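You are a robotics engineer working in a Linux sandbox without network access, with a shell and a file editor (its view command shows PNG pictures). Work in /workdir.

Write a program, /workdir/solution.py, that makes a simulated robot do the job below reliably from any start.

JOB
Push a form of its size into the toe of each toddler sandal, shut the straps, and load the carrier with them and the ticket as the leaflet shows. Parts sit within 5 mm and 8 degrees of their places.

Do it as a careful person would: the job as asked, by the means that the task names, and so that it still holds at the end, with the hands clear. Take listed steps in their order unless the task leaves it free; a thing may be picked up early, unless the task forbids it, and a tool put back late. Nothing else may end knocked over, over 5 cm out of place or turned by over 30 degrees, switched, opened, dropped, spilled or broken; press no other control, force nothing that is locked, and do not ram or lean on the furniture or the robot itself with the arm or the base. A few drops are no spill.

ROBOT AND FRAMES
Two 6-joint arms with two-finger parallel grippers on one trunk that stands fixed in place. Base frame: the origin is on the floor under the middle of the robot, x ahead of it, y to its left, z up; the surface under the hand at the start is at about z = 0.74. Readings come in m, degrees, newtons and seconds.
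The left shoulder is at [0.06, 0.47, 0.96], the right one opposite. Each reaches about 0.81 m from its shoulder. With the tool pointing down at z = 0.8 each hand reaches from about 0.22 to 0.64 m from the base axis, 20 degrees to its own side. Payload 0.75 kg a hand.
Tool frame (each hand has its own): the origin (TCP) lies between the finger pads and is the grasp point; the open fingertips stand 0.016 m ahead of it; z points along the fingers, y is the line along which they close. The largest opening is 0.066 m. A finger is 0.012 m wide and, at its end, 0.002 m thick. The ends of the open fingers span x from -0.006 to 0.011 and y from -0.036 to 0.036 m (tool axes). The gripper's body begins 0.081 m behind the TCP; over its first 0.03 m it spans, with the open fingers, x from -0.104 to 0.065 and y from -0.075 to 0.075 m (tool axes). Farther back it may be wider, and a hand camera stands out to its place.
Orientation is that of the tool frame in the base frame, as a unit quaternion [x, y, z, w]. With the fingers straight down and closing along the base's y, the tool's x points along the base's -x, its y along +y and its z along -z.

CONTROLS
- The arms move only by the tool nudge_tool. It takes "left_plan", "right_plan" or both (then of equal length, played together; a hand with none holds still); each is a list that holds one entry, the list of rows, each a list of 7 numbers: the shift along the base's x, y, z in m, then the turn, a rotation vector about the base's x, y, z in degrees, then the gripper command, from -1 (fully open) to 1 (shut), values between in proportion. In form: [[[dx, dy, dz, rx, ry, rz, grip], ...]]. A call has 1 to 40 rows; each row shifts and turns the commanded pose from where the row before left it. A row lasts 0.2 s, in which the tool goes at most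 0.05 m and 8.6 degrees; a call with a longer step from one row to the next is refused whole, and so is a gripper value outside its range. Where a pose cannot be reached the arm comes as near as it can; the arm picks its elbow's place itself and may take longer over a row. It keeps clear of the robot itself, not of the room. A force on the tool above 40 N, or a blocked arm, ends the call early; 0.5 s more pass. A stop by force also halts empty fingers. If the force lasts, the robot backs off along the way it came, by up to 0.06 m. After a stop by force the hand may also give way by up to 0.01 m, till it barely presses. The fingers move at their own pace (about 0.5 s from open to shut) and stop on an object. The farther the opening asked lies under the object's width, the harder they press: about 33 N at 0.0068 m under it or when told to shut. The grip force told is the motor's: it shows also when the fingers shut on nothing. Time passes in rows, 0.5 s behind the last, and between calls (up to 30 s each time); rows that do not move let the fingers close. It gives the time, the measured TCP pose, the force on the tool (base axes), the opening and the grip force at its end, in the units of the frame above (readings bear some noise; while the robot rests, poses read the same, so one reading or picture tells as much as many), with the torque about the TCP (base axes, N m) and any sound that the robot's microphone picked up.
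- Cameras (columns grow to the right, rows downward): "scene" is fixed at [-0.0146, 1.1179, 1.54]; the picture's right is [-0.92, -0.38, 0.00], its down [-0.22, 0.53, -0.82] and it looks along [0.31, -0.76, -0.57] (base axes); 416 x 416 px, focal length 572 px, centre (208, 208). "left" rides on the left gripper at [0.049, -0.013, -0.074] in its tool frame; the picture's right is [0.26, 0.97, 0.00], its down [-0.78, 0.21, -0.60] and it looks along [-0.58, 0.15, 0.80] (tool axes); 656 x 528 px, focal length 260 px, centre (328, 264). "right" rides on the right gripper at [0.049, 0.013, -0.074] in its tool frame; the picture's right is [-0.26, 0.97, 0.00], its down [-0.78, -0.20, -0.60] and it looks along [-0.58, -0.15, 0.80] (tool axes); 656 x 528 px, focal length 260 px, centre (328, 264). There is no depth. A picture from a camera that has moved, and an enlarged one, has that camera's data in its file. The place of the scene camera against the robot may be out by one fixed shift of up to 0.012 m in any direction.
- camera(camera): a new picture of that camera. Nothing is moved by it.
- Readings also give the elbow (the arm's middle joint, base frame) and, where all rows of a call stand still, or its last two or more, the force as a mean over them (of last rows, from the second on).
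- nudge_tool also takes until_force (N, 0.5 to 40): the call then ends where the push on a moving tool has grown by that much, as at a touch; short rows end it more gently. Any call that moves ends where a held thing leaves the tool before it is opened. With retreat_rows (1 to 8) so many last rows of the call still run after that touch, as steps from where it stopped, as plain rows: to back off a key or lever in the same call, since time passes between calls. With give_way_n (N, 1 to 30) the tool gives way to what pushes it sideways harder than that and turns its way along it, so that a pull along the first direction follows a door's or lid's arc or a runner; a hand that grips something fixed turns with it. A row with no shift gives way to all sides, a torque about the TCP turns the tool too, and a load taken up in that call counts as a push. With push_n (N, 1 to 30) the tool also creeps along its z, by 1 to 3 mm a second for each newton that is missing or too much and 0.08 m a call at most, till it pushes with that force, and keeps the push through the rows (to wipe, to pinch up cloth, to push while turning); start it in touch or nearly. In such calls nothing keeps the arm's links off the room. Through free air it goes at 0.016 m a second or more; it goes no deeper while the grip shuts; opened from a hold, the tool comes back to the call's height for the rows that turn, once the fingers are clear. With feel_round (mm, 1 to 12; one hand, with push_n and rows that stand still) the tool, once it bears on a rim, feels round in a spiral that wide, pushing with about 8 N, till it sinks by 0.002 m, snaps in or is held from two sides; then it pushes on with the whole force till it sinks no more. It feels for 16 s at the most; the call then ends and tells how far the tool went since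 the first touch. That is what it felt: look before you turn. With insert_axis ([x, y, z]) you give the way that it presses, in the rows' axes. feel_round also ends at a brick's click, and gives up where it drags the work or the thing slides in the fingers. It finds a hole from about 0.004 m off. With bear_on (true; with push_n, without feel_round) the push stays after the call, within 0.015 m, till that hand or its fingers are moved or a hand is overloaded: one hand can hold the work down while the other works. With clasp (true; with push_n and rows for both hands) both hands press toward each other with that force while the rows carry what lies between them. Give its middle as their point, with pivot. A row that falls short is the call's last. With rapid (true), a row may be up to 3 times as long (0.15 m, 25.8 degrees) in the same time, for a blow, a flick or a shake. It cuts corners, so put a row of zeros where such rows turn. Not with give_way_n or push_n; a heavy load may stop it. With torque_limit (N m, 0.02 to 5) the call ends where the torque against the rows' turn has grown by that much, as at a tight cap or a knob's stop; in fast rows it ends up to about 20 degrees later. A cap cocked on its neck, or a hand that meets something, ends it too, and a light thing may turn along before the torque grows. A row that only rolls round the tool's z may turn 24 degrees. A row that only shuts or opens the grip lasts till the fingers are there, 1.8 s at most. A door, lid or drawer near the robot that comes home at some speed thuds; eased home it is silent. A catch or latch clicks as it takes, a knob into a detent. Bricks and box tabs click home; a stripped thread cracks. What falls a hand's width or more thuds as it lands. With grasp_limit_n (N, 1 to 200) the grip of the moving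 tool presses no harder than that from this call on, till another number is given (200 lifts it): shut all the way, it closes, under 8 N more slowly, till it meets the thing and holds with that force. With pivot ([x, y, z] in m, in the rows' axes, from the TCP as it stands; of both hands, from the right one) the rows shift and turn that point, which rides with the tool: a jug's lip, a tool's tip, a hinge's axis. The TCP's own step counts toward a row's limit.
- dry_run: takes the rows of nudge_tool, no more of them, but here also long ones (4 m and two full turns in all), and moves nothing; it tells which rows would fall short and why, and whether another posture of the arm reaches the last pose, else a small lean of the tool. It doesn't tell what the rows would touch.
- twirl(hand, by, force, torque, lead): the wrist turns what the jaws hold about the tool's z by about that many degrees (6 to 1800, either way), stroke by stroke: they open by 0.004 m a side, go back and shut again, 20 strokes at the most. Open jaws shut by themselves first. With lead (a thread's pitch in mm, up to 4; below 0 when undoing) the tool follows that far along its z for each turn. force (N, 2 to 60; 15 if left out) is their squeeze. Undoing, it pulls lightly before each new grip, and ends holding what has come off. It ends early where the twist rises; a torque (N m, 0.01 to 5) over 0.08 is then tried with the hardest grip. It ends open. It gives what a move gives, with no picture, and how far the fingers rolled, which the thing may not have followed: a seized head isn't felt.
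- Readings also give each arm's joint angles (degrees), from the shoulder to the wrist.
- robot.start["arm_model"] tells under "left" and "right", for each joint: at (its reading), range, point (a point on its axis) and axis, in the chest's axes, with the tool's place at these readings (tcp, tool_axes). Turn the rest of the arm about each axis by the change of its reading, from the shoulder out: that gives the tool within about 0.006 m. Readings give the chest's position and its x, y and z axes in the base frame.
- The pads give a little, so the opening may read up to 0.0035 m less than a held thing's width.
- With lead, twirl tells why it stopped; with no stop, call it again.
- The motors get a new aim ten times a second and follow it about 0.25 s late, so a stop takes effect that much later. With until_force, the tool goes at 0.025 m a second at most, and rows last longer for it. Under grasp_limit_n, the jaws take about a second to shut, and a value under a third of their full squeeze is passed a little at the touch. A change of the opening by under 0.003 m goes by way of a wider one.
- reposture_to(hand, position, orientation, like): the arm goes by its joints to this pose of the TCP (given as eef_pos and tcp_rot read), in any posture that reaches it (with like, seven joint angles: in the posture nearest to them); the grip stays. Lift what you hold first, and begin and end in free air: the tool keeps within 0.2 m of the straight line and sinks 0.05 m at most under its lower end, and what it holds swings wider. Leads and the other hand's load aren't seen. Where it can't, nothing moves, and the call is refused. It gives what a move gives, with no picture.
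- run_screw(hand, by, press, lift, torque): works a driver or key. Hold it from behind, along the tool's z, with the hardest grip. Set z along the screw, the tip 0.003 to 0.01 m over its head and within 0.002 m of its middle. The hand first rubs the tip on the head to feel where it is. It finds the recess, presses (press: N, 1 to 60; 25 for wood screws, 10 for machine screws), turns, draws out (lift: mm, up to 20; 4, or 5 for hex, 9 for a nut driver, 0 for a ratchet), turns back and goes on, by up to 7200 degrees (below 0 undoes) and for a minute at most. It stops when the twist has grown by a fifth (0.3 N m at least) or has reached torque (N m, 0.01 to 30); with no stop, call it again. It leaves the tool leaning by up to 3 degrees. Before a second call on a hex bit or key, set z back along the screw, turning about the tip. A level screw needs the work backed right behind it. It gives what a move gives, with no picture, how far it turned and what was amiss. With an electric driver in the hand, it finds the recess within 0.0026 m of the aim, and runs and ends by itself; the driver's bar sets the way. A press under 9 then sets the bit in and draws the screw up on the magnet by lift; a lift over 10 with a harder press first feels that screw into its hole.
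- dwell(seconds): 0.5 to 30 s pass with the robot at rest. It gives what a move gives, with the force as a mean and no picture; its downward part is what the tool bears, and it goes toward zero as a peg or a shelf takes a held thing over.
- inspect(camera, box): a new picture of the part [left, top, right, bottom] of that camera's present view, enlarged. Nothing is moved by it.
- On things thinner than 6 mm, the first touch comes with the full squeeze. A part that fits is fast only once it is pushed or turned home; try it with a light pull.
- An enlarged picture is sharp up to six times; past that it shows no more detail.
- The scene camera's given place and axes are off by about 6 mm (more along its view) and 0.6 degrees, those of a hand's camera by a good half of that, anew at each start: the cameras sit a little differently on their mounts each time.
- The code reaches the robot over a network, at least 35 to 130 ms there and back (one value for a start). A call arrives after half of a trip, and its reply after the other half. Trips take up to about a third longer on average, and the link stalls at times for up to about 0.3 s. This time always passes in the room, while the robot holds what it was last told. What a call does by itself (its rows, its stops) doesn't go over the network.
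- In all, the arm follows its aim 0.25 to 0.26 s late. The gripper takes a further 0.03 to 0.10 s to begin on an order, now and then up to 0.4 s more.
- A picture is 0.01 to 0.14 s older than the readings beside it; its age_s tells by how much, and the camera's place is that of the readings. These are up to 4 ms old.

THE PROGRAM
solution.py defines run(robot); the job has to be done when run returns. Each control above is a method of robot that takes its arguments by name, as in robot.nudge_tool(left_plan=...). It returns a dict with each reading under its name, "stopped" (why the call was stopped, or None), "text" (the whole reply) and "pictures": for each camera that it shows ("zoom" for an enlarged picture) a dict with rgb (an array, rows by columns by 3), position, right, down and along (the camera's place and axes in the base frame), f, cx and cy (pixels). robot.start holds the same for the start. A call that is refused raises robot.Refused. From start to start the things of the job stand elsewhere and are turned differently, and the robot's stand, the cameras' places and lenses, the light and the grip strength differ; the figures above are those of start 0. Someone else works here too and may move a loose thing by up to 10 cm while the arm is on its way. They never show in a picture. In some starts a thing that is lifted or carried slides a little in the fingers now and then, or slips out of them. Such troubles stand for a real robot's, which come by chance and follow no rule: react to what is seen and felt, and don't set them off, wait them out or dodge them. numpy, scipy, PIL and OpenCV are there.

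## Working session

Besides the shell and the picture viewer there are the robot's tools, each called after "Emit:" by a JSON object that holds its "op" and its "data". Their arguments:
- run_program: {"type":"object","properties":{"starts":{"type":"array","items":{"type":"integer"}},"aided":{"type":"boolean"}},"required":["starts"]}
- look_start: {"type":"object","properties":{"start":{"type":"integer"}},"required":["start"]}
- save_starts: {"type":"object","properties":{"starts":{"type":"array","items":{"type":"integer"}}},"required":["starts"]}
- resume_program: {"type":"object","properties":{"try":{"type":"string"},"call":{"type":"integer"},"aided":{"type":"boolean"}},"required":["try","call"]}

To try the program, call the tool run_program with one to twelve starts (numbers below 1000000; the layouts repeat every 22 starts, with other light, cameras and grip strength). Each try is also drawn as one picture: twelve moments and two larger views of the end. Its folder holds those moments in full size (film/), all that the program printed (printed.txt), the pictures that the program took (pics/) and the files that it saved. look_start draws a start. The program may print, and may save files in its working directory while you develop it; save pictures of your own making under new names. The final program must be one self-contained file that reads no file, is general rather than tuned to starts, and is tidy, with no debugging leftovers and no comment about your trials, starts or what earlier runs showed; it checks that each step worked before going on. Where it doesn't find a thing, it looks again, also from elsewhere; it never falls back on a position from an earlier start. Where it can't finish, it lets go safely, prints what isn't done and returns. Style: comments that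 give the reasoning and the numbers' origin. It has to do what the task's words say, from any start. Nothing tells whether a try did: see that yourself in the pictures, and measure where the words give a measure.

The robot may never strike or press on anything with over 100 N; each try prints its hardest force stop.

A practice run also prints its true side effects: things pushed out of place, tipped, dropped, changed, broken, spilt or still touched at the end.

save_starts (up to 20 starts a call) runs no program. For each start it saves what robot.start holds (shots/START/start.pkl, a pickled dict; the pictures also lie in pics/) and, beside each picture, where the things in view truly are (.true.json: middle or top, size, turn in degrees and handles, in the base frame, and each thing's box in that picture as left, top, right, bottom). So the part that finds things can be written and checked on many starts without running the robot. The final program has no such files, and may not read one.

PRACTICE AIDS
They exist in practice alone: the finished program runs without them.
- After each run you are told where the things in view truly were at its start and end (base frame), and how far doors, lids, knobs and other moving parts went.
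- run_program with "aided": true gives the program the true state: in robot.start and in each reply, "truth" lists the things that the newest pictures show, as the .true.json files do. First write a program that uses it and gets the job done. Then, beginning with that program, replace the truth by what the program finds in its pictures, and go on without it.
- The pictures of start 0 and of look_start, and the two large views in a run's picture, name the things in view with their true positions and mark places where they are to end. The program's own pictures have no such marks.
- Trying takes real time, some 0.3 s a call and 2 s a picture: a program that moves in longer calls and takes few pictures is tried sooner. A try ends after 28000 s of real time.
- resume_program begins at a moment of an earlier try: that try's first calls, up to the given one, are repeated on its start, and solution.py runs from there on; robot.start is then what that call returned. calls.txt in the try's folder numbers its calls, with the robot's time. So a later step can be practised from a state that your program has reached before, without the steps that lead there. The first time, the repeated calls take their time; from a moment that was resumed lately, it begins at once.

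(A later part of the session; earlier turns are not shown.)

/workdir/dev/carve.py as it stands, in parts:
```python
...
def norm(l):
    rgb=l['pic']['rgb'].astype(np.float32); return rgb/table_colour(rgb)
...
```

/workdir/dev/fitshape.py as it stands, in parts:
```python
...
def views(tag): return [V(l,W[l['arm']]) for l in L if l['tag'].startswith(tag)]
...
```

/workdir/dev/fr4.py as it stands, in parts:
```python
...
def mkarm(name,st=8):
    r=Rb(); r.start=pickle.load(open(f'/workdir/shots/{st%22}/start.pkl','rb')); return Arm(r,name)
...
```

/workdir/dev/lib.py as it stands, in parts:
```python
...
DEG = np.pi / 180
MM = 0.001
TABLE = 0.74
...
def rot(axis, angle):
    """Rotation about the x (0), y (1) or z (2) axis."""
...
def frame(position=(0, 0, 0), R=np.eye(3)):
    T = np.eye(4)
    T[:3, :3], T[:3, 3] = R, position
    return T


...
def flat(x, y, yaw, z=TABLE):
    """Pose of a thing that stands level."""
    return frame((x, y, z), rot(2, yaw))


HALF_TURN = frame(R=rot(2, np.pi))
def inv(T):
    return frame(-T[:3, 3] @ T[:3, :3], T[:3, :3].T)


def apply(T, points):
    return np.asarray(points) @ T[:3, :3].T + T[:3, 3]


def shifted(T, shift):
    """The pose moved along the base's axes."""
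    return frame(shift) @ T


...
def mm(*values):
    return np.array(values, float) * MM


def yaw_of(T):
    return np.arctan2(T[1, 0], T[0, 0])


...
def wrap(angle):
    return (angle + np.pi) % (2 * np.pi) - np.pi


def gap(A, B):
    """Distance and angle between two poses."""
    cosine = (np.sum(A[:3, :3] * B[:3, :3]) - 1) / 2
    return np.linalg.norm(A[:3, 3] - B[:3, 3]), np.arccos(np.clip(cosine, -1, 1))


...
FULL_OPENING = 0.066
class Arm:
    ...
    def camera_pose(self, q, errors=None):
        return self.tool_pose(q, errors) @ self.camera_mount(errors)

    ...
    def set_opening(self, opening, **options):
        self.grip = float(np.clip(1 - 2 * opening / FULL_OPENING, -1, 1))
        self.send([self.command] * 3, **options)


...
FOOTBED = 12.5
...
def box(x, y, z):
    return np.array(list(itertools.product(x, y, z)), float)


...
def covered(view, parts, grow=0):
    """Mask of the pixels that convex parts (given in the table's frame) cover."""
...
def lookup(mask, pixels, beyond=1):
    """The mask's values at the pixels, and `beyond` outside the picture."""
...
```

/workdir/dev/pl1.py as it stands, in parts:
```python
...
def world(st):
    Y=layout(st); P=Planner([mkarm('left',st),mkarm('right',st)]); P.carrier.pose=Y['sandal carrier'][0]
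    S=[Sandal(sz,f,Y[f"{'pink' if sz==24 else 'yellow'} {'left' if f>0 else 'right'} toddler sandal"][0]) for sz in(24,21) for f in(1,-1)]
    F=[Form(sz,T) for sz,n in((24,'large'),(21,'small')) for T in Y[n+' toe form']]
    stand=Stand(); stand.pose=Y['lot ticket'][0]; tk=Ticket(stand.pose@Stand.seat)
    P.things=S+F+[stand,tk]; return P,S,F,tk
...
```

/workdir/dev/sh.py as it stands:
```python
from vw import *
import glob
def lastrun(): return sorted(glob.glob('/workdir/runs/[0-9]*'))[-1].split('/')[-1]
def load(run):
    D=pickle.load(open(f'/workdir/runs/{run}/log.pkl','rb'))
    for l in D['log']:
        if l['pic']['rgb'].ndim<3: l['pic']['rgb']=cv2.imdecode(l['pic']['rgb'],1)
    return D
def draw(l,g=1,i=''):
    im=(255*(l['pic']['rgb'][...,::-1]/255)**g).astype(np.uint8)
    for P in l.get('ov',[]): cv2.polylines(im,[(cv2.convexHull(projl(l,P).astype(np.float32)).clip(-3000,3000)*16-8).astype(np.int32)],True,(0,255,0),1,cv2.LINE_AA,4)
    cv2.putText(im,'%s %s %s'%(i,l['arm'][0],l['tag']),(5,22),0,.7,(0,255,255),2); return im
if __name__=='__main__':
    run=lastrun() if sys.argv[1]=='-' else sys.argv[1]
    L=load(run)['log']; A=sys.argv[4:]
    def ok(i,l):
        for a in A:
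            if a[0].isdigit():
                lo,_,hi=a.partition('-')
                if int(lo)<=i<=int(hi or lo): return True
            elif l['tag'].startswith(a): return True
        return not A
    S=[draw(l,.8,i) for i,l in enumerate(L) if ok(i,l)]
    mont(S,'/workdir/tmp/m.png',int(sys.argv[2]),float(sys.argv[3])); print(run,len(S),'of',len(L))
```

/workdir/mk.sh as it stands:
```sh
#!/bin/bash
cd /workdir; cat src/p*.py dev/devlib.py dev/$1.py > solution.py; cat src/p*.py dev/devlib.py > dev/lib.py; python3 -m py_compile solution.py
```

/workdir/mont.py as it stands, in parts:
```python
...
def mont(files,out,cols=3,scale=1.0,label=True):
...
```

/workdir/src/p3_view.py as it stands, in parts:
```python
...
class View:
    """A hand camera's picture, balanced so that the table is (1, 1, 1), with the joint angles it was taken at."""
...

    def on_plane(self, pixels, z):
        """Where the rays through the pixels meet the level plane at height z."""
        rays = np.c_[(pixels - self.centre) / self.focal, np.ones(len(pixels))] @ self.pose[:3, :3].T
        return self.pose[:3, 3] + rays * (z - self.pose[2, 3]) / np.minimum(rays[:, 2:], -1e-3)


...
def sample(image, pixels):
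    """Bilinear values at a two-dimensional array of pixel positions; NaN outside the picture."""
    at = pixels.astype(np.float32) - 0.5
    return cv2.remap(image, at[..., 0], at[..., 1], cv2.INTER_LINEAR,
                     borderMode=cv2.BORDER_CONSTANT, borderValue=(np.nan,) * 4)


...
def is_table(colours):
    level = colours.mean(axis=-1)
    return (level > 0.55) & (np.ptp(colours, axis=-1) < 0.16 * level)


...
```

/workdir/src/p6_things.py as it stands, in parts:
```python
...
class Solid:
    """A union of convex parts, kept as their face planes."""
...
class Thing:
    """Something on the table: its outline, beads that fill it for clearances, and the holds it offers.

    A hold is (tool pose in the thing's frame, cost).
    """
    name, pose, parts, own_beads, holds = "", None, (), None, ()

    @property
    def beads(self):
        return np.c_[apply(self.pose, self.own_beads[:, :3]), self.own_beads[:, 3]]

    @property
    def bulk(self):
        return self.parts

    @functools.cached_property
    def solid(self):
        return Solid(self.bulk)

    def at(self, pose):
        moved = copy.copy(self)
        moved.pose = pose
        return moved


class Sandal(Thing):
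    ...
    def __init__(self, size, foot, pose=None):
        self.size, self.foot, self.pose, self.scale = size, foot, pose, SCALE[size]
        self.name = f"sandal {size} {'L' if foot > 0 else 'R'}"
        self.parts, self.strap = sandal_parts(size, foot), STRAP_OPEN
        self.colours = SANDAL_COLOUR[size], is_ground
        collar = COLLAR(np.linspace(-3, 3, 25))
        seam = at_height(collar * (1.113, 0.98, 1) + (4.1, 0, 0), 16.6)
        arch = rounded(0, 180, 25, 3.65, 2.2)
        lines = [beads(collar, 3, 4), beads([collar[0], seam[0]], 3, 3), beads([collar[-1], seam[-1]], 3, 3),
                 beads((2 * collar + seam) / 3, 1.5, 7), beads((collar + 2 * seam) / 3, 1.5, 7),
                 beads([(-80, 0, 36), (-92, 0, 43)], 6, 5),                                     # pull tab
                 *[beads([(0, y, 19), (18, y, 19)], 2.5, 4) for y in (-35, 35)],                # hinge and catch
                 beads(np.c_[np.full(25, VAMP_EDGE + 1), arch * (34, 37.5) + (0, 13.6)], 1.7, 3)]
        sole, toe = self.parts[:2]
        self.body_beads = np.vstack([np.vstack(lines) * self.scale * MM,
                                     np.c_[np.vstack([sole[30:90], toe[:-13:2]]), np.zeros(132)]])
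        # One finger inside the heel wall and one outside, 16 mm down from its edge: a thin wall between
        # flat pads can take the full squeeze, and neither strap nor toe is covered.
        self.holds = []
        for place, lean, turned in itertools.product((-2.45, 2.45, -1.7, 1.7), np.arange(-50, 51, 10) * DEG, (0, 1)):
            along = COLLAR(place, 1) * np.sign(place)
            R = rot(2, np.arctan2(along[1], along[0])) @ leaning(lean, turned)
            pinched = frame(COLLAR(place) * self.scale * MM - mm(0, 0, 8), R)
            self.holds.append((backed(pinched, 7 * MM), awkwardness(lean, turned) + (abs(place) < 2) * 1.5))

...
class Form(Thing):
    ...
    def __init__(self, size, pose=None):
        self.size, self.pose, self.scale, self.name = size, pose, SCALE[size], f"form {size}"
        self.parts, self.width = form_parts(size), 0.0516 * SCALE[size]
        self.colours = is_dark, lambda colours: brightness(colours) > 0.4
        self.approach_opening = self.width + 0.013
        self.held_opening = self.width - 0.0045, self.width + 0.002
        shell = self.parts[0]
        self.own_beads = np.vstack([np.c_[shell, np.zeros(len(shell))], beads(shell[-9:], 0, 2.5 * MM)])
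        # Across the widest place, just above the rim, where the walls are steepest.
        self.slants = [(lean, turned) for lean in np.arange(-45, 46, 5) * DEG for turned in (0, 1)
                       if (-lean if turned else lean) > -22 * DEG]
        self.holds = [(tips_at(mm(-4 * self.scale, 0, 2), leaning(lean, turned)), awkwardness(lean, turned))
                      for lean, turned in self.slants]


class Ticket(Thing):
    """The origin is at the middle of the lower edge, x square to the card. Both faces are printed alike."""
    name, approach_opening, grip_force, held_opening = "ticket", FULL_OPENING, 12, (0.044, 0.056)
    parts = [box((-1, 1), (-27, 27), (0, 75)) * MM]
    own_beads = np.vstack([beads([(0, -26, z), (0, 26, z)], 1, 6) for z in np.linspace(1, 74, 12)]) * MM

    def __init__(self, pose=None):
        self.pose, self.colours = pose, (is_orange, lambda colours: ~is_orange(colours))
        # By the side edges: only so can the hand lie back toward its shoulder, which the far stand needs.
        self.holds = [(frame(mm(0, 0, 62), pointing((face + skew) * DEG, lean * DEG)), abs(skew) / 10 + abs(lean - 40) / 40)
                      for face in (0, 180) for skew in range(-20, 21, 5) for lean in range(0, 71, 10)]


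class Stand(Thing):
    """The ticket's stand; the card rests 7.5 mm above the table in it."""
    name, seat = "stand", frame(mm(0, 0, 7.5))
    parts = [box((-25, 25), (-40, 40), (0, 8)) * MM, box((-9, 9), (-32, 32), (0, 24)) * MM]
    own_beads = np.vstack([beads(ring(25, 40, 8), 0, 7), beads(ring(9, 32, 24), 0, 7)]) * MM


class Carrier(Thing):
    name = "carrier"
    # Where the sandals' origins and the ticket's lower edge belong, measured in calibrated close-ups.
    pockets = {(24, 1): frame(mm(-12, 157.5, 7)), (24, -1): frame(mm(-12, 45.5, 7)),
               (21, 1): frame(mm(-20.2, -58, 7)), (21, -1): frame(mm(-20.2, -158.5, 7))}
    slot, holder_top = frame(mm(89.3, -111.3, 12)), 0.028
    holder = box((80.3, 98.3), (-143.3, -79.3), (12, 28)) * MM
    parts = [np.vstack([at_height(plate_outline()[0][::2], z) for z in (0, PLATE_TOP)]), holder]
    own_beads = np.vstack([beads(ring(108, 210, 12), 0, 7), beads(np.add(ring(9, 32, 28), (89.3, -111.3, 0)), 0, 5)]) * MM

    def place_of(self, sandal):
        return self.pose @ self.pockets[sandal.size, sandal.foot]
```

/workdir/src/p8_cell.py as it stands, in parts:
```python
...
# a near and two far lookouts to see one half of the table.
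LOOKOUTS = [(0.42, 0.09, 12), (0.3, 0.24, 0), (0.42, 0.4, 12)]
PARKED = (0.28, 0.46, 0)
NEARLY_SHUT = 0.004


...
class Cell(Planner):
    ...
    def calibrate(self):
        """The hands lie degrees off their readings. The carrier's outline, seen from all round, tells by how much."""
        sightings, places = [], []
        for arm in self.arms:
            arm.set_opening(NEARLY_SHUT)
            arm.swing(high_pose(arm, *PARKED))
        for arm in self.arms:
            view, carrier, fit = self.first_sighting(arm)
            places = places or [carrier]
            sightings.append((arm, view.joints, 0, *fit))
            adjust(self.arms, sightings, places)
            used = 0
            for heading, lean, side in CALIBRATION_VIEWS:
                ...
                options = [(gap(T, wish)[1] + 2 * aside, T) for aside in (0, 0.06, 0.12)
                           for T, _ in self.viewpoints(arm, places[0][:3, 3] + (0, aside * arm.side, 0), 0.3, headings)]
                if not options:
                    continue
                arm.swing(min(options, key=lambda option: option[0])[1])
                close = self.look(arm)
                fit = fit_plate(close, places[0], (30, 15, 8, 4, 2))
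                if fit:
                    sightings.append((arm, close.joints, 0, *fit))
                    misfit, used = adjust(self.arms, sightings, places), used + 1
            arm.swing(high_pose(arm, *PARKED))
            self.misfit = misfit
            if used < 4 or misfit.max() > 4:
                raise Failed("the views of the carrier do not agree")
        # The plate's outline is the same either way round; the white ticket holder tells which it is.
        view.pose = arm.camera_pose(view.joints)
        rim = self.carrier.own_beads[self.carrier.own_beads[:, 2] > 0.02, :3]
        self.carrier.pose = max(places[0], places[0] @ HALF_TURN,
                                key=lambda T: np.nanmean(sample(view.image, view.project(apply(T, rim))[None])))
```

Emit:
{"op": "run_program", "data": {"starts": [17,10,3,19,2]}}

```text
start 17: the program ran to its end; ended at 184 s after 53 calls; force stops 0; side effects: none; picture: runs/021_start17/film.png
truly, at the start (base frame, m): sandal carrier middle [0.599, -0.161, 0.754], turned -90.0 degrees; pink left toddler sandal middle [0.371, -0.422, 0.77], turned -63.0 degrees; large toe form middle [0.39, 0.063, 0.757], turned 147.0 degrees; pink right toddler sandal middle [0.624, 0.173, 0.77], turned 50.0 degrees; large toe form middle [0.434, -0.217, 0.757], turned 20.0 degrees; yellow left toddler sandal middle [0.576, -0.504, 0.767], turned 19.0 degrees; small toe form middle [0.342, -0.066, 0.756], turned -4.0 degrees; yellow right toddler sandal middle [0.431, 0.215, 0.767], turned -14.0 degrees; small toe form middle [0.339, -0.286, 0.756], turned -75.0 degrees; lot ticket middle [0.699, -0.472, 0.785], turned -70.0 degrees; pink left toddler sandal strap middle [0.413, -0.472, 0.797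], turned to 95.1 degrees (shut 0.0, open 125.0); yellow right toddler sandal strap middle [0.379, 0.242, 0.79], turned to 95.1 degrees (shut 0.0, open 125.0); pink right toddler sandal strap middle [0.572, 0.134, 0.796], turned to 95.1 degrees (shut 0.0, open 125.0); yellow left toddler sandal strap middle [0.626, -0.472, 0.791], turned to 95.1 degrees (shut 0.0, open 125.0); ticket stand middle [0.699, -0.472, 0.752], turned -70.0 degrees
truly, at the end (base frame, m): sandal carrier middle [0.599, -0.161, 0.754], turned -90.0 degrees; pink left toddler sandal middle [0.371, -0.422, 0.77], turned -63.0 degrees; large toe form middle [0.39, 0.063, 0.757], turned 147.0 degrees; pink right toddler sandal middle [0.624, 0.173, 0.77], turned 50.0 degrees; large toe form middle [0.434, -0.217, 0.757], turned 20.0 degrees; yellow left toddler sandal middle [0.576, -0.504, 0.767], turned 19.0 degrees; small toe form middle [0.342, -0.066, 0.756], turned -4.0 degrees; yellow right toddler sandal middle [0.431, 0.215, 0.767], turned -14.0 degrees; small toe form middle [0.339, -0.286, 0.756], turned -75.0 degrees; lot ticket middle [0.699, -0.472, 0.785], turned -70.0 degrees; pink left toddler sandal strap middle [0.413, -0.472, 0.797], turned to 95.1 degrees (shut 0.0, open 125.0); yellow right toddler sandal strap middle [0.379, 0.242, 0.79], turned to 95.1 degrees (shut 0.0, open 125.0)
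truly, parts that move: pink left toddler sandal strap turns from 0 (shut) to 125 (open) degrees: 95.1 at the start, 95.1 to 95.1 on the way, 95.1 at the end; yellow right toddler sandal strap turns from 0 (shut) to 125 (open) degrees: 95.1 at the start, 95.1 to 95.1 on the way, 95.1 at the end; pink right toddler sandal strap turns from 0 (shut) to 125 (open) degrees: 95.1 at the start, 95.1 to 95.1 on the way, 95.1 at the end; yellow left toddler sandal strap turns from 0 (shut) to 125 (open) degrees: 95.1 at the start, 95.1 to 95.1 on the way, 95.1 at the end
12 [0.8 0.4 0.3 0.6 0.5 0.7 0.5 0.1 0.3 0.2 0.2 0.3] (601.4 -163.8 740.0 | y179.8 p0.0 r0.0)

start 10: the program ran to its end; ended at 179 s after 53 calls; force stops 0; side effects: none; picture: runs/021_start10/film.png
truly, at the start (base frame, m): sandal carrier middle [0.511, 0.13, 0.754], turned -90.0 degrees; pink left toddler sandal middle [0.38, -0.233, 0.77], turned -31.0 degrees; large toe form middle [0.345, 0.327, 0.757], turned 169.0 degrees; pink right toddler sandal middle [0.538, 0.462, 0.77], turned 79.0 degrees; large toe form middle [0.308, 0.059, 0.757], turned 0.0 degrees; yellow left toddler sandal middle [0.526, -0.249, 0.767], turned 6.0 degrees; small toe form middle [0.326, 0.166, 0.756], turned -53.0 degrees; yellow right toddler sandal middle [0.324, 0.512, 0.767], turned -121.0 degrees; small toe form middle [0.289, -0.05, 0.756], turned 23.0 degrees; lot ticket middle [0.649, -0.228, 0.785], turned -109.0 degrees; pink right toddler sandal strap middle [0.511, 0.403, 0.796], turned to 95.1 degrees (shut 0.0, open 125.0); yellow right toddler sandal strap middle [0.365, 0.554, 0.79], turned to 95.1 degrees (shut 0.0, open 125.0); pink left toddler sandal strap middle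 [0.442, -0.252, 0.797], turned to 95.1 degrees (shut 0.0, open 125.0); yellow left toddler sandal strap middle [0.581, -0.229, 0.791], turned to 95.1 degrees (shut 0.0, open 125.0)
truly, at the end (base frame, m): sandal carrier middle [0.511, 0.13, 0.754], turned -90.0 degrees; pink left toddler sandal middle [0.38, -0.233, 0.77], turned -31.0 degrees; large toe form middle [0.345, 0.327, 0.757], turned 169.0 degrees; pink right toddler sandal middle [0.538, 0.462, 0.77], turned 79.0 degrees; large toe form middle [0.308, 0.059, 0.757], turned 0.0 degrees; yellow left toddler sandal middle [0.526, -0.249, 0.767], turned 6.0 degrees; small toe form middle [0.326, 0.166, 0.756], turned -53.0 degrees; yellow right toddler sandal middle [0.324, 0.512, 0.767], turned -121.0 degrees; small toe form middle [0.289, -0.05, 0.756], turned 23.0 degrees; lot ticket middle [0.649, -0.228, 0.785], turned -109.0 degrees; yellow right toddler sandal strap middle [0.365, 0.554, 0.79], turned to 95.1 degrees (shut 0.0, open 125.0); pink right toddler sandal strap middle [0.511, 0.403, 0.796], turned to 95.1 degrees (shut 0.0, open 125.0); pink left toddler sandal strap middle [0.442, -0.252, 0.797], turned to 95.1 degrees (shut 0.0, open 125.0)
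truly, parts that move: pink right toddler sandal strap turns from 0 (shut) to 125 (open) degrees: 95.1 at the start, 95.1 to 95.1 on the way, 95.1 at the end; yellow right toddler sandal strap turns from 0 (shut) to 125 (open) degrees: 95.1 at the start, 95.1 to 95.1 on the way, 95.1 at the end; pink left toddler sandal strap turns from 0 (shut) to 125 (open) degrees: 95.1 at the start, 95.1 to 95.1 on the way, 95.1 at the end; yellow left toddler sandal strap turns from 0 (shut) to 125 (open) degrees: 95.1 at the start, 95.1 to 95.1 on the way, 95.1 at the end
solution.py:1209: RuntimeWarning: Mean of empty slice
  key=lambda T: np.nanmean(sample(view.image, view.project(apply(T, rim))[None])))
12 [0.3 0.2 0.1 0.2 0.3 0.2 0.2 0.1 0.3 0.3 0.4 0.3] (511.2 127.5 740.0 | y179.8 p0.0 r0.0)

start 3: the program ran to its end; ended at 177 s after 53 calls; force stops 0; side effects: none; picture: runs/021_start3/film.png
truly, at the start (base frame, m): sandal carrier middle [0.525, 0.01, 0.754], turned 93.0 degrees; pink left toddler sandal middle [0.432, -0.472, 0.77], turned -176.0 degrees; large toe form middle [0.308, 0.138, 0.757], turned -2.0 degrees; pink right toddler sandal middle [0.573, 0.38, 0.77], turned 162.0 degrees; large toe form middle [0.338, -0.156, 0.757], turned 137.0 degrees; yellow left toddler sandal middle [0.579, -0.378, 0.767], turned 0.0 degrees; small toe form middle [0.346, 0.009, 0.756], turned -51.0 degrees; yellow right toddler sandal middle [0.352, 0.333, 0.767], turned -102.0 degrees; small toe form middle [0.42, -0.294, 0.756], turned 173.0 degrees; lot ticket middle [0.667, -0.333, 0.785], turned -85.0 degrees; yellow right toddler sandal strap middle [0.377, 0.385, 0.79], turned to 95.1 degrees (shut 0.0, open 125.0); pink left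 toddler sandal strap middle [0.37, -0.491, 0.797], turned to 95.1 degrees (shut 0.0, open 125.0); yellow left toddler sandal strap middle [0.636, -0.364, 0.791], turned to 95.0 degrees (shut 0.0, open 125.0); pink right toddler sandal strap middle [0.629, 0.345, 0.796], turned to 95.1 degrees (shut 0.0, open 125.0)
truly, at the end (base frame, m): sandal carrier middle [0.525, 0.01, 0.754], turned 93.0 degrees; pink left toddler sandal middle [0.432, -0.472, 0.77], turned -176.0 degrees; large toe form middle [0.308, 0.138, 0.757], turned -2.0 degrees; pink right toddler sandal middle [0.573, 0.38, 0.77], turned 162.0 degrees; large toe form middle [0.338, -0.156, 0.757], turned 137.0 degrees; yellow left toddler sandal middle [0.579, -0.378, 0.767], turned 0.0 degrees; small toe form middle [0.346, 0.009, 0.756], turned -51.0 degrees; yellow right toddler sandal middle [0.352, 0.333, 0.767], turned -102.0 degrees; small toe form middle [0.42, -0.294, 0.756], turned 173.0 degrees; lot ticket middle [0.667, -0.333, 0.785], turned -85.0 degrees; pink left toddler sandal strap middle [0.37, -0.491, 0.797], turned to 95.1 degrees (shut 0.0, open 125.0); yellow right toddler sandal strap middle [0.377, 0.385, 0.79], turned to 95.1 degrees (shut 0.0, open 125.0)
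truly, parts that move: yellow right toddler sandal strap turns from 0 (shut) to 125 (open) degrees: 95.1 at the start, 95.1 to 95.1 on the way, 95.1 at the end; pink left toddler sandal strap turns from 0 (shut) to 125 (open) degrees: 95.1 at the start, 95.1 to 95.1 on the way, 95.1 at the end; yellow left toddler sandal strap turns from 0 (shut) to 125 (open) degrees: 95 at the start, 95 to 95 on the way, 95 at the end; pink right toddler sandal strap turns from 0 (shut) to 125 (open) degrees: 95.1 at the start, 95.1 to 95.1 on the way, 95.1 at the end
12 [0.7 0.3 0.2 0.5 0.3 0.3 0.5 0.3 0.3 0.1 0.3 0.3] (526.3 15.5 740.0 | y-176.5 p0.0 r0.0)

start 19: the program ran to its end; ended at 184 s after 52 calls; force stops 0; side effects: none; picture: runs/021_start19/film.png
truly, at the start (base frame, m): sandal carrier middle [0.5, 0.031, 0.754], turned -90.0 degrees; pink left toddler sandal middle [0.356, -0.306, 0.77], turned -5.0 degrees; large toe form middle [0.279, 0.219, 0.757], turned -160.0 degrees; pink right toddler sandal middle [0.555, 0.353, 0.77], turned -117.0 degrees; large toe form middle [0.308, -0.065, 0.757], turned 73.0 degrees; yellow left toddler sandal middle [0.497, -0.379, 0.767], turned 15.0 degrees; small toe form middle [0.337, 0.029, 0.756], turned 154.0 degrees; yellow right toddler sandal middle [0.373, 0.396, 0.767], turned 159.0 degrees; small toe form middle [0.483, -0.236, 0.756], turned -81.0 degrees; lot ticket middle [0.738, -0.294, 0.785], turned -70.0 degrees; pink left toddler sandal strap middle [0.42, -0.296, 0.797], turned to 95.0 degrees (shut 0.0, open 125.0); yellow left toddler sandal strap middle [0.549, -0.351, 0.791], turned to 95.1 degrees (shut 0.0, open 125.0); yellow right toddler sandal strap middle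 [0.421, 0.363, 0.79], turned to 95.1 degrees (shut 0.0, open 125.0)
truly, at the end (base frame, m): sandal carrier middle [0.5, 0.031, 0.754], turned -90.0 degrees; pink left toddler sandal middle [0.356, -0.306, 0.77], turned -5.0 degrees; large toe form middle [0.279, 0.219, 0.757], turned -160.0 degrees; pink right toddler sandal middle [0.555, 0.353, 0.77], turned -117.0 degrees; large toe form middle [0.308, -0.065, 0.757], turned 73.0 degrees; yellow left toddler sandal middle [0.497, -0.379, 0.767], turned 15.0 degrees; small toe form middle [0.337, 0.029, 0.756], turned 154.0 degrees; yellow right toddler sandal middle [0.373, 0.396, 0.767], turned 159.0 degrees; small toe form middle [0.483, -0.236, 0.756], turned -81.0 degrees; lot ticket middle [0.738, -0.294, 0.785], turned -70.0 degrees; yellow right toddler sandal strap middle [0.421, 0.363, 0.79], turned to 95.1 degrees (shut 0.0, open 125.0); pink left toddler sandal strap middle [0.42, -0.296, 0.797], turned to 95.0 degrees (shut 0.0, open 125.0); yellow left toddler sandal strap middle [0.549, -0.351, 0.791], turned to 95.1 degrees (shut 0.0, open 125.0); pink right toddler sandal strap middle [0.597, 0.402, 0.796], turned to 95.1 degrees (shut 0.0, open 125.0)
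truly, parts that move: pink left toddler sandal strap turns from 0 (shut) to 125 (open) degrees: 95 at the start, 95 to 95 on the way, 95 at the end; yellow left toddler sandal strap turns from 0 (shut) to 125 (open) degrees: 95.1 at the start, 95.1 to 95.1 on the way, 95.1 at the end; yellow right toddler sandal strap turns from 0 (shut) to 125 (open) degrees: 95.1 at the start, 95.1 to 95.1 on the way, 95.1 at the end; pink right toddler sandal strap turns from 0 (shut) to 125 (open) degrees: 95.1 at the start, 95.1 to 95.1 on the way, 95.1 at the end
12 [0.2 0.3 0.2 0.3 0.4 0.4 0.3 0.2 0.2 0.2 0.3 0.3] (501.9 29.8 740.0 | y0.3 p0.0 r0.0)

start 2: the program ran to its end; ended at 181 s after 53 calls; force stops 0; side effects: none; picture: runs/021_start2/film.png
truly, at the start (base frame, m): sandal carrier middle [0.542, -0.053, 0.754], turned -85.0 degrees; pink left toddler sandal middle [0.431, -0.451, 0.77], turned 155.0 degrees; large toe form middle [0.343, 0.112, 0.757], turned -10.0 degrees; pink right toddler sandal middle [0.493, 0.367, 0.77], turned 19.0 degrees; large toe form middle [0.32, -0.16, 0.757], turned -83.0 degrees; yellow left toddler sandal middle [0.573, -0.482, 0.767], turned 169.0 degrees; small toe form middle [0.316, -0.049, 0.756], turned 147.0 degrees; yellow right toddler sandal middle [0.337, 0.32, 0.767], turned -171.0 degrees; small toe form middle [0.324, -0.27, 0.756], turned 150.0 degrees; lot ticket middle [0.676, -0.394, 0.785], turned -67.0 degrees; pink left toddler sandal strap middle [0.367, -0.438, 0.797], turned to 95.1 degrees (shut 0.0, open 125.0); yellow left toddler sandal strap middle [0.515, -0.485, 0.791], turned to 95.1 degrees (shut 0.0, open 125.0); yellow right toddler sandal strap middle [0.395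, 0.316, 0.79], turned to 95.1 degrees (shut 0.0, open 125.0); pink right toddler sandal strap middle [0.428, 0.361, 0.796], turned to 95.1 degrees (shut 0.0, open 125.0); ticket stand middle [0.676, -0.394, 0.752], turned -67.0 degrees
truly, at the end (base frame, m): sandal carrier middle [0.542, -0.053, 0.754], turned -85.0 degrees; pink left toddler sandal middle [0.431, -0.451, 0.77], turned 155.0 degrees; large toe form middle [0.343, 0.112, 0.757], turned -10.0 degrees; pink right toddler sandal middle [0.493, 0.367, 0.77], turned 19.0 degrees; large toe form middle [0.32, -0.16, 0.757], turned -83.0 degrees; yellow left toddler sandal middle [0.573, -0.482, 0.767], turned 169.0 degrees; small toe form middle [0.316, -0.049, 0.756], turned 147.0 degrees; yellow right toddler sandal middle [0.337, 0.32, 0.767], turned -171.0 degrees; small toe form middle [0.324, -0.27, 0.756], turned 150.0 degrees; lot ticket middle [0.676, -0.394, 0.785], turned -67.0 degrees; pink left toddler sandal strap middle [0.367, -0.438, 0.797], turned to 95.1 degrees (shut 0.0, open 125.0); pink right toddler sandal strap middle [0.428, 0.361, 0.796], turned to 95.1 degrees (shut 0.0, open 125.0); yellow right toddler sandal strap middle [0.395, 0.316, 0.79], turned to 95.1 degrees (shut 0.0, open 125.0); yellow left toddler sandal strap middle [0.515, -0.485, 0.791], turned to 95.1 degrees (shut 0.0, open 125.0)
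truly, parts that move: pink left toddler sandal strap turns from 0 (shut) to 125 (open) degrees: 95.1 at the start, 95.1 to 95.1 on the way, 95.1 at the end; yellow left toddler sandal strap turns from 0 (shut) to 125 (open) degrees: 95.1 at the start, 95.1 to 95.1 on the way, 95.1 at the end; yellow right toddler sandal strap turns from 0 (shut) to 125 (open) degrees: 95.1 at the start, 95.1 to 95.1 on the way, 95.1 at the end; pink right toddler sandal strap turns from 0 (shut) to 125 (open) degrees: 95.1 at the start, 95.1 to 95.1 on the way, 95.1 at the end
12 [0.4 0.4 0.3 0.1 0.2 0.3 0.6 0.3 0.2 0.4 0.2 0.4] (543.2 -52.5 740.0 | y-175.4 p0.0 r0.0)
```

```bash
cd /workdir/dev; python3 sh.py 021_start17 3 0.8 run
```

```text
021_start17 6 of 18
```

View /workdir/tmp/m.png

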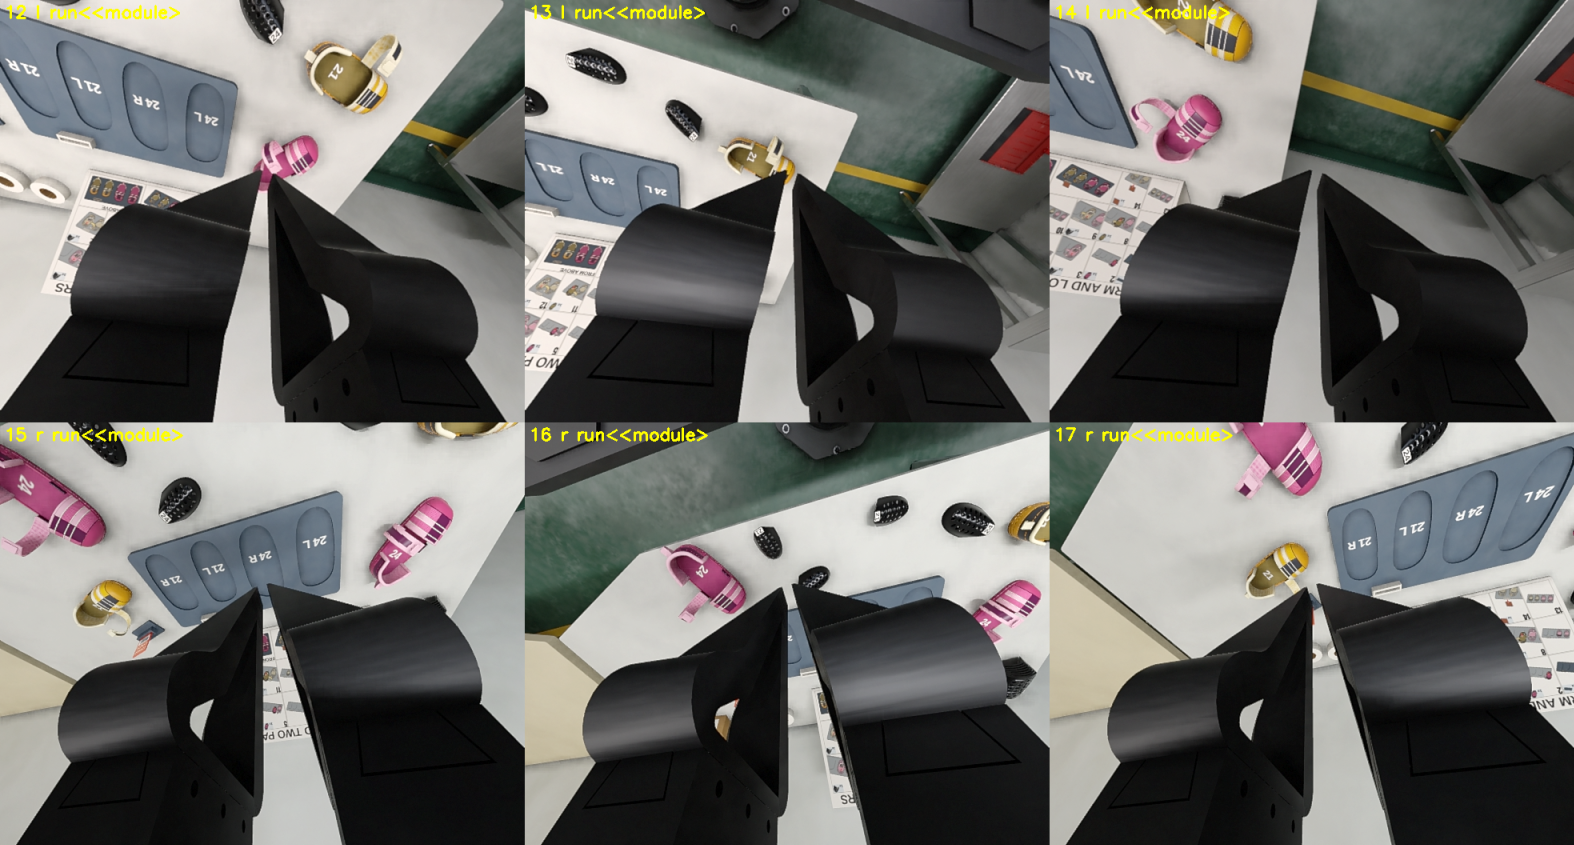

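```bash
cd /workdir && python3 - <<'EOF'
s=open('src/p8_cell.py').read()
s=s.replace('''LOOKOUTS = [(0.42, 0.09, 12), (0.3, 0.24, 0), (0.42, 0.4, 12)]''','''LOOKOUTS = [(0.42, 0.09, 14), (0.32, 0.24, 2), (0.42, 0.38, 14)]''').replace("NEARLY_SHUT = 0.004\n","").replace("arm.set_opening(NEARLY_SHUT)","arm.set_opening(FULL_OPENING)")
s=s.replace("        sightings, places = [], []\n","        sightings, places, views = [], [], []\n")
s=s.replace('''                    sightings.append((arm, close.joints, 0, *fit))
''','''                    views.append(close)
                    sightings.append((arm, close.joints, 0, *fit))
''')
a=s.index("        view.pose = arm.camera_pose(view.joints)")
s=s[:a]+'''        rim = self.carrier.own_beads[self.carrier.own_beads[:, 2] > 0.02, :3]
        for view in views:
            view.pose = view.arm.camera_pose(view.joints)
        self.carrier.pose = max(places[0], places[0] @ HALF_TURN, key=lambda T: np.mean(is_table(
            np.vstack([view.colours_at(apply(T, rim)) for view in views]))))
'''
open('src/p8_cell.py','w').write(s)
s=open('src/p3_view.py').read()
s=s.replace('''    def on_plane(''','''    def colours_at(self, points):
        """The colours where the points would show; those outside the picture or behind the fingers are left out."""
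        pixels = self.project(points)
        at = pixels[lookup(self.fingers, pixels) == 0].astype(int)
        return self.image[at[:, 1], at[:, 0]]

    def on_plane(''')
open('src/p3_view.py','w').write(s)
s=open('src/p6_things.py').read()
s=s.replace('''    A hold is (tool pose in the thing's frame, cost).
    """
    name, pose, parts, own_beads, holds = "", None, (), None, ()
''','''    A hold is (tool pose in the thing's frame, cost). `colours` tests for the thing and for its background.
    `pale` and `deep` are points that look whitish and that do not; they tell its two ends apart.
    """
    name, pose, parts, own_beads, holds, colours, pale, deep = "", None, (), None, (), None, None, None
    rest = 0.0      # the height of its origin above what it stands on
''')
s=s.replace('''    @functools.cached_property
    def solid(self):
        return Solid(self.bulk)
''','''    @property
    def placed(self):
        return [apply(self.pose, part) for part in self.bulk]

    @property
    def middle(self):
        corners = np.vstack(self.parts)
        return (corners.min(axis=0) + corners.max(axis=0)) / 2

    @property
    def radius(self):
        return np.linalg.norm(np.vstack(self.bulk) - self.middle, axis=1).max()

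    @functools.cached_property
    def solid(self):
        return Solid(self.bulk)
''')
s=s.replace('''        sole, toe = self.parts[:2]
''','''        self.pale = collar * self.scale * MM
        self.deep = np.vstack([box((-40, -20, 0), (-12, 12), [FOOTBED]), box((62, 68), (-12, 0, 12), [32])]) * self.scale * MM
        sole, toe = self.parts[:2]
''')
s=s.replace('''        shell = self.parts[0]
''','''        self.pale = box((-34, -31, -28), (-3, 0, 3), [33]) * self.scale * MM        # the size label
        self.deep = box((22, 26, 30), (-4, 0, 4), [14]) * self.scale * MM
        shell = self.parts[0]
''')
s=s.replace('''    parts = [box((-1, 1), (-27, 27), (0, 75)) * MM]
''','''    parts, rest = [box((-1, 1), (-27, 27), (0, 75)) * MM], 0.0075      # in its stand
''')
s=s.replace('''    """The ticket's stand; the card rests 7.5 mm above the table in it."""
    name, seat = "stand", frame(mm(0, 0, 7.5))
''','''    name = "ticket stand"
''')
s=s.replace('''    name = "carrier"
''','''    name, colours = "carrier", (is_plate, is_table)
''')
s+='''

# ---------------------------------------------------------------- finding things

class Patch:
    """What a view shows round a point, redrawn as a map on the level plane through it."""

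    def __init__(self, view, centre, cells, cell):
        self.eye, self.level, self.cell = view.pose[:3, 3], centre[2], cell
        self.size, self.corner = np.array([cells, cells]), centre[:2] - cells * cell / 2
        x, y = np.meshgrid(*(self.corner[:, None] + (np.arange(cells) + 0.5) * cell))
        pixels = view.project(np.dstack([x, y, np.full_like(x, self.level)]))
        self.seen = lookup(view.fingers, pixels.reshape(-1, 2)).reshape(cells, cells) == 0
        self.colours = np.nan_to_num(sample(view.image, pixels))

    def project(self, points):
        rays = points - self.eye
        return (self.eye[:2] + rays[:, :2] * (self.level - self.eye[2]) / np.minimum(rays[:, 2:], -0.01) - self.corner) / self.cell


def search(view, guesses, slack):
    """Slide the silhouette of each guess (a thing at a pose; all about one place) over the view, by up to `slack`.

    Returns each guess's best (score, thing). A silhouette full of the thing's colour with none round it scores 1.
    """
    first = guesses[0]
    cell, centre = first.radius / 35, apply(first.pose, first.middle)
    border = int(slack / cell) + 1
    patch = Patch(view, centre, 100 + 2 * border, cell)
    own, ground = ((test(patch.colours) & patch.seen).astype(np.float32) for test in first.colours)
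    found = []
    for thing in guesses:
        inside = covered(patch, thing.placed)[border:-border, border:-border]
        around = cv2.dilate(inside, np.ones((13, 13), np.uint8)) - inside
        scores = (cv2.matchTemplate(own - ground, inside.astype(np.float32), cv2.TM_CCORR) / max(inside.sum(), 1)
                  - cv2.matchTemplate(own, around.astype(np.float32), cv2.TM_CCORR) / max(around.sum(), 1))
        _, score, _, at = cv2.minMaxLoc(scores)
        thing = thing.at(shifted(thing.pose, np.r_[np.subtract(at, border) * cell, 0]))
        if thing.pale is not None:
            pale, deep = (view.colours_at(apply(thing.pose, marks)).min(axis=1) for marks in (thing.pale, thing.deep))
            score += 0.4 * (pale.mean() - deep.mean()) if len(pale) and len(deep) else 0
        found.append((score, thing))
    return found


def blobs(view, thing, ground):
    """Poses that put the thing on each patch of its colour that is about as large as it."""
    mask = (thing.colours[0](cv2.GaussianBlur(view.image, (0, 0), 1)) & (view.fingers == 0)).astype(np.uint8)
    _, _, stats, centres = cv2.connectedComponentsWithStats(cv2.morphologyEx(mask, cv2.MORPH_CLOSE, np.ones((5, 5), np.uint8)))
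    for area, pixel in zip(stats[1:, cv2.CC_STAT_AREA], centres[1:]):
        place = view.on_plane(pixel[None], TABLE + thing.rest + thing.middle[2])[0]
        span = thing.radius * view.focal / apply(inv(view.pose), place)[2]
        # Only within the arms' reach, and not on the robot's own platform.
        if 0.15 < area / span ** 2 < 5 and 0.2 < place[0] < 0.85 and abs(place[1]) < 0.7:
            yield flat(place[0], place[1], 0, ground(place) + thing.rest)


def turned_all_ways(things, pose, count):
    """Guesses with their middles where the pose's origin is."""
    return [thing.at(pose @ frame(R=rot(2, 2 * np.pi * k / count)) @ frame(-thing.middle * (1, 1, 0)))
            for thing in things for k in range(count)]
'''
open('src/p6_things.py','w').write(s)
EOF
./mk.sh e11; cd dev; sed -i 's/tk=Ticket(stand.pose@Stand.seat)/tk=Ticket(raised(stand.pose,.0075))/' pl1.py
cat > off.py <<'EOF'
from sh import *
from pl1 import world,mkarm,layout
def views_of(run,final=True):
    D=load(run); st=int(run.split('start')[1]); A={n:mkarm(n,st) for n in('left','right')}; V=[]
    for l in D['log']:
        a=A[l['arm']]; a.mount=l['mount']; a.shoulder=l['shoulder']; a.errors=D['errors'][l['arm']=='right'] if final else l['errors']; a.whites=[l['white']]; a.reply={l['arm']+'_opening':l['opening']}
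        v=View(a,l['pic'],False); v.log=l; l['pose']=v.pose; V.append(v)
    return D,V,A
EOF
cat > d1.py <<'EOF'
from off import *
ims=[]
for run in sys.argv[1:]:
    D,V,A=views_of(run); st=int(run.split('start')[1]); P,S,F,tk=world(st%22); t=time.time()
    C=D['carrier']; Ct=P.carrier.pose
    if abs(wrap(yaw_of(C)-yaw_of(Ct)))>2: C=C@HALF_TURN
    M=C@inv(Ct)
    print(run)
    for kinds,n in (([Sandal(24,1),Sandal(24,-1)],24),([Sandal(21,1),Sandal(21,-1)],24),([Form(24),Form(21)],24),([Ticket()],24)):
        out=[]
        for iv,v in enumerate(V[-6:]):
            for T in blobs(v,kinds[0],lambda p:TABLE):
                R=sorted(search(v,turned_all_ways(kinds,T,n),.03),key=lambda r:-r[0]); sc,th=R[0]
                if sc<.3: continue
                tr=min(P.things,key=lambda t:gap(M@t.pose,th.pose)[0]+(type(t)!=type(th))); d,a=gap(M@tr.pose,th.pose)
                second=max(r[0] for r in R if gap(r[1].pose,th.pose)[1]>1 or (r[1].name!=th.name and 'sandal' in th.name))
                if 'tick' in th.name: a=min(a,np.pi-a)
                out.append((d>.03,P.things.index(tr),'%.2f/%.2f(%d,%d)%s'%(sc,second,d*1e3,a/DEG,'' if tr.name==th.name else '!')))
        out.sort(key=lambda o:o[:2]); print('  ',kinds[0].name,' | '.join(('FALSE ' if k[0] else '')+' '.join(o[2] for o in g) for k,g in itertools.groupby(out,key=lambda o:o[:2])))
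    print('  %.1fs'%(time.time()-t))
    v=V[-3]; im=np.zeros(v.image.shape,np.uint8)
    for test,c in ((is_ground,(90,90,90)),(is_dark,(255,0,0)),(is_pink,(255,0,255)),(is_yellow,(0,255,255)),(is_orange,(0,100,255))): im[test(v.image)]=c
    im[v.fingers>0]//=2; ims+=[draw(v.log)[:330],im[:330]]
mont(ims,'/workdir/tmp/m.png',2,1)
EOF
python3 d1.py 021_start{10,3,19,2}
```

```text
021_start10
   sandal 24 L 0.88/0.69(0,1) 0.93/0.71(0,1) | 0.76/0.72(1,3) 1.03/0.70(4,3) | FALSE 0.31/0.21(37,56)
   sandal 21 L 0.67/0.57(6,5) 0.35/0.33(22,24)! 0.65/0.59(6,5) 0.56/0.50(3,5) | 0.34/0.30(19,118) 0.75/0.73(2,1)! | FALSE 0.36/0.25(366,54)!
   form 24 0.75/0.51(1,0) 0.82/0.62(2,0)! | 0.76/0.69(2,3) 0.64/0.50(1,3) | 0.87/0.80(2,7) 0.82/0.45(3,7) | 0.87/0.66(1,6) 0.44/0.39(1,8) | FALSE 0.75/0.57(474,11) | FALSE 0.33/0.30(353,97)
   ticket 
  6.6s
021_start3
   sandal 24 L 0.81/0.75(0,4) 0.95/0.82(1,4) 0.80/0.69(1,4) | 0.96/0.76(0,2) 1.07/1.00(0,2) | FALSE 0.35/0.32(45,57)
   sandal 21 L 0.39/0.37(29,44)! 0.83/0.62(3,0) 0.76/0.66(1,0) | 0.71/0.63(2,3) 0.85/0.67(2,3) | FALSE 0.34/0.28(174,137)!
   form 24 0.73/0.52(2,1)! 0.73/0.49(11,43) | 0.88/0.69(5,17)! 0.78/0.52(1,2) | 0.73/0.63(1,5) 0.84/0.51(2,5) | 0.78/0.36(2,6) 0.82/0.71(1,6) 0.77/0.76(7,141)! | FALSE 0.62/0.47(549,91)! | FALSE 0.33/0.25(247,156) 0.56/0.45(230,68) 0.52/0.44(219,98)
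   ticket 
  5.7s
021_start19
   sandal 24 L 0.96/0.75(3,4) 0.93/0.77(4,4) | 1.06/0.94(2,3) 0.90/0.74(2,3) 0.48/0.44(7,176)
   sandal 21 L 0.93/0.62(3,0) 0.45/0.42(7,0) 0.79/0.65(2,0) | 0.56/0.48(5,5) 0.65/0.44(4,5) 0.54/0.45(4,174)
   form 24 0.97/0.67(2,5) | 0.81/0.67(2,1) 0.81/0.76(0,1) | 0.97/0.61(1,4) 0.82/0.71(1,4) | 1.05/0.83(1,5) 0.41/0.41(9,69) 1.06/0.61(1,9) 1.06/0.55(2,5) | FALSE 0.37/0.34(266,80)! | FALSE 0.34/0.31(254,110) 0.45/0.44(335,114)! 0.39/0.36(325,95) 0.66/0.62(188,5) 0.66/0.58(196,84) 0.51/0.39(251,95) 0.44/0.31(373,95)
   ticket 
  9.0s
021_start2
   sandal 24 L 0.86/0.85(4,175)! 0.75/0.73(13,19) 0.71/0.62(3,4) | 0.82/0.59(2,3) 1.05/0.71(0,3)
   sandal 21 L 0.66/0.64(5,176)! 0.76/0.63(3,3) | 0.59/0.54(5,6) 0.73/0.60(6,6)
   form 24 0.94/0.64(3,158)! 0.90/0.72(3,8)! | 0.75/0.56(2,4)! 0.78/0.51(4,4) | 1.03/0.64(1,3) 0.73/0.67(4,3) | 0.69/0.65(2,0) | FALSE 0.33/0.27(466,98) 0.34/0.34(450,128)! | FALSE 0.35/0.18(264,49)! 0.57/0.39(493,160)! | FALSE 0.60/0.48(248,104) 0.31/0.30(182,29) 0.45/0.44(363,74) 0.53/0.38(234,89)
   ticket FALSE 0.61/0.61(1175,67)
  6.2s
```

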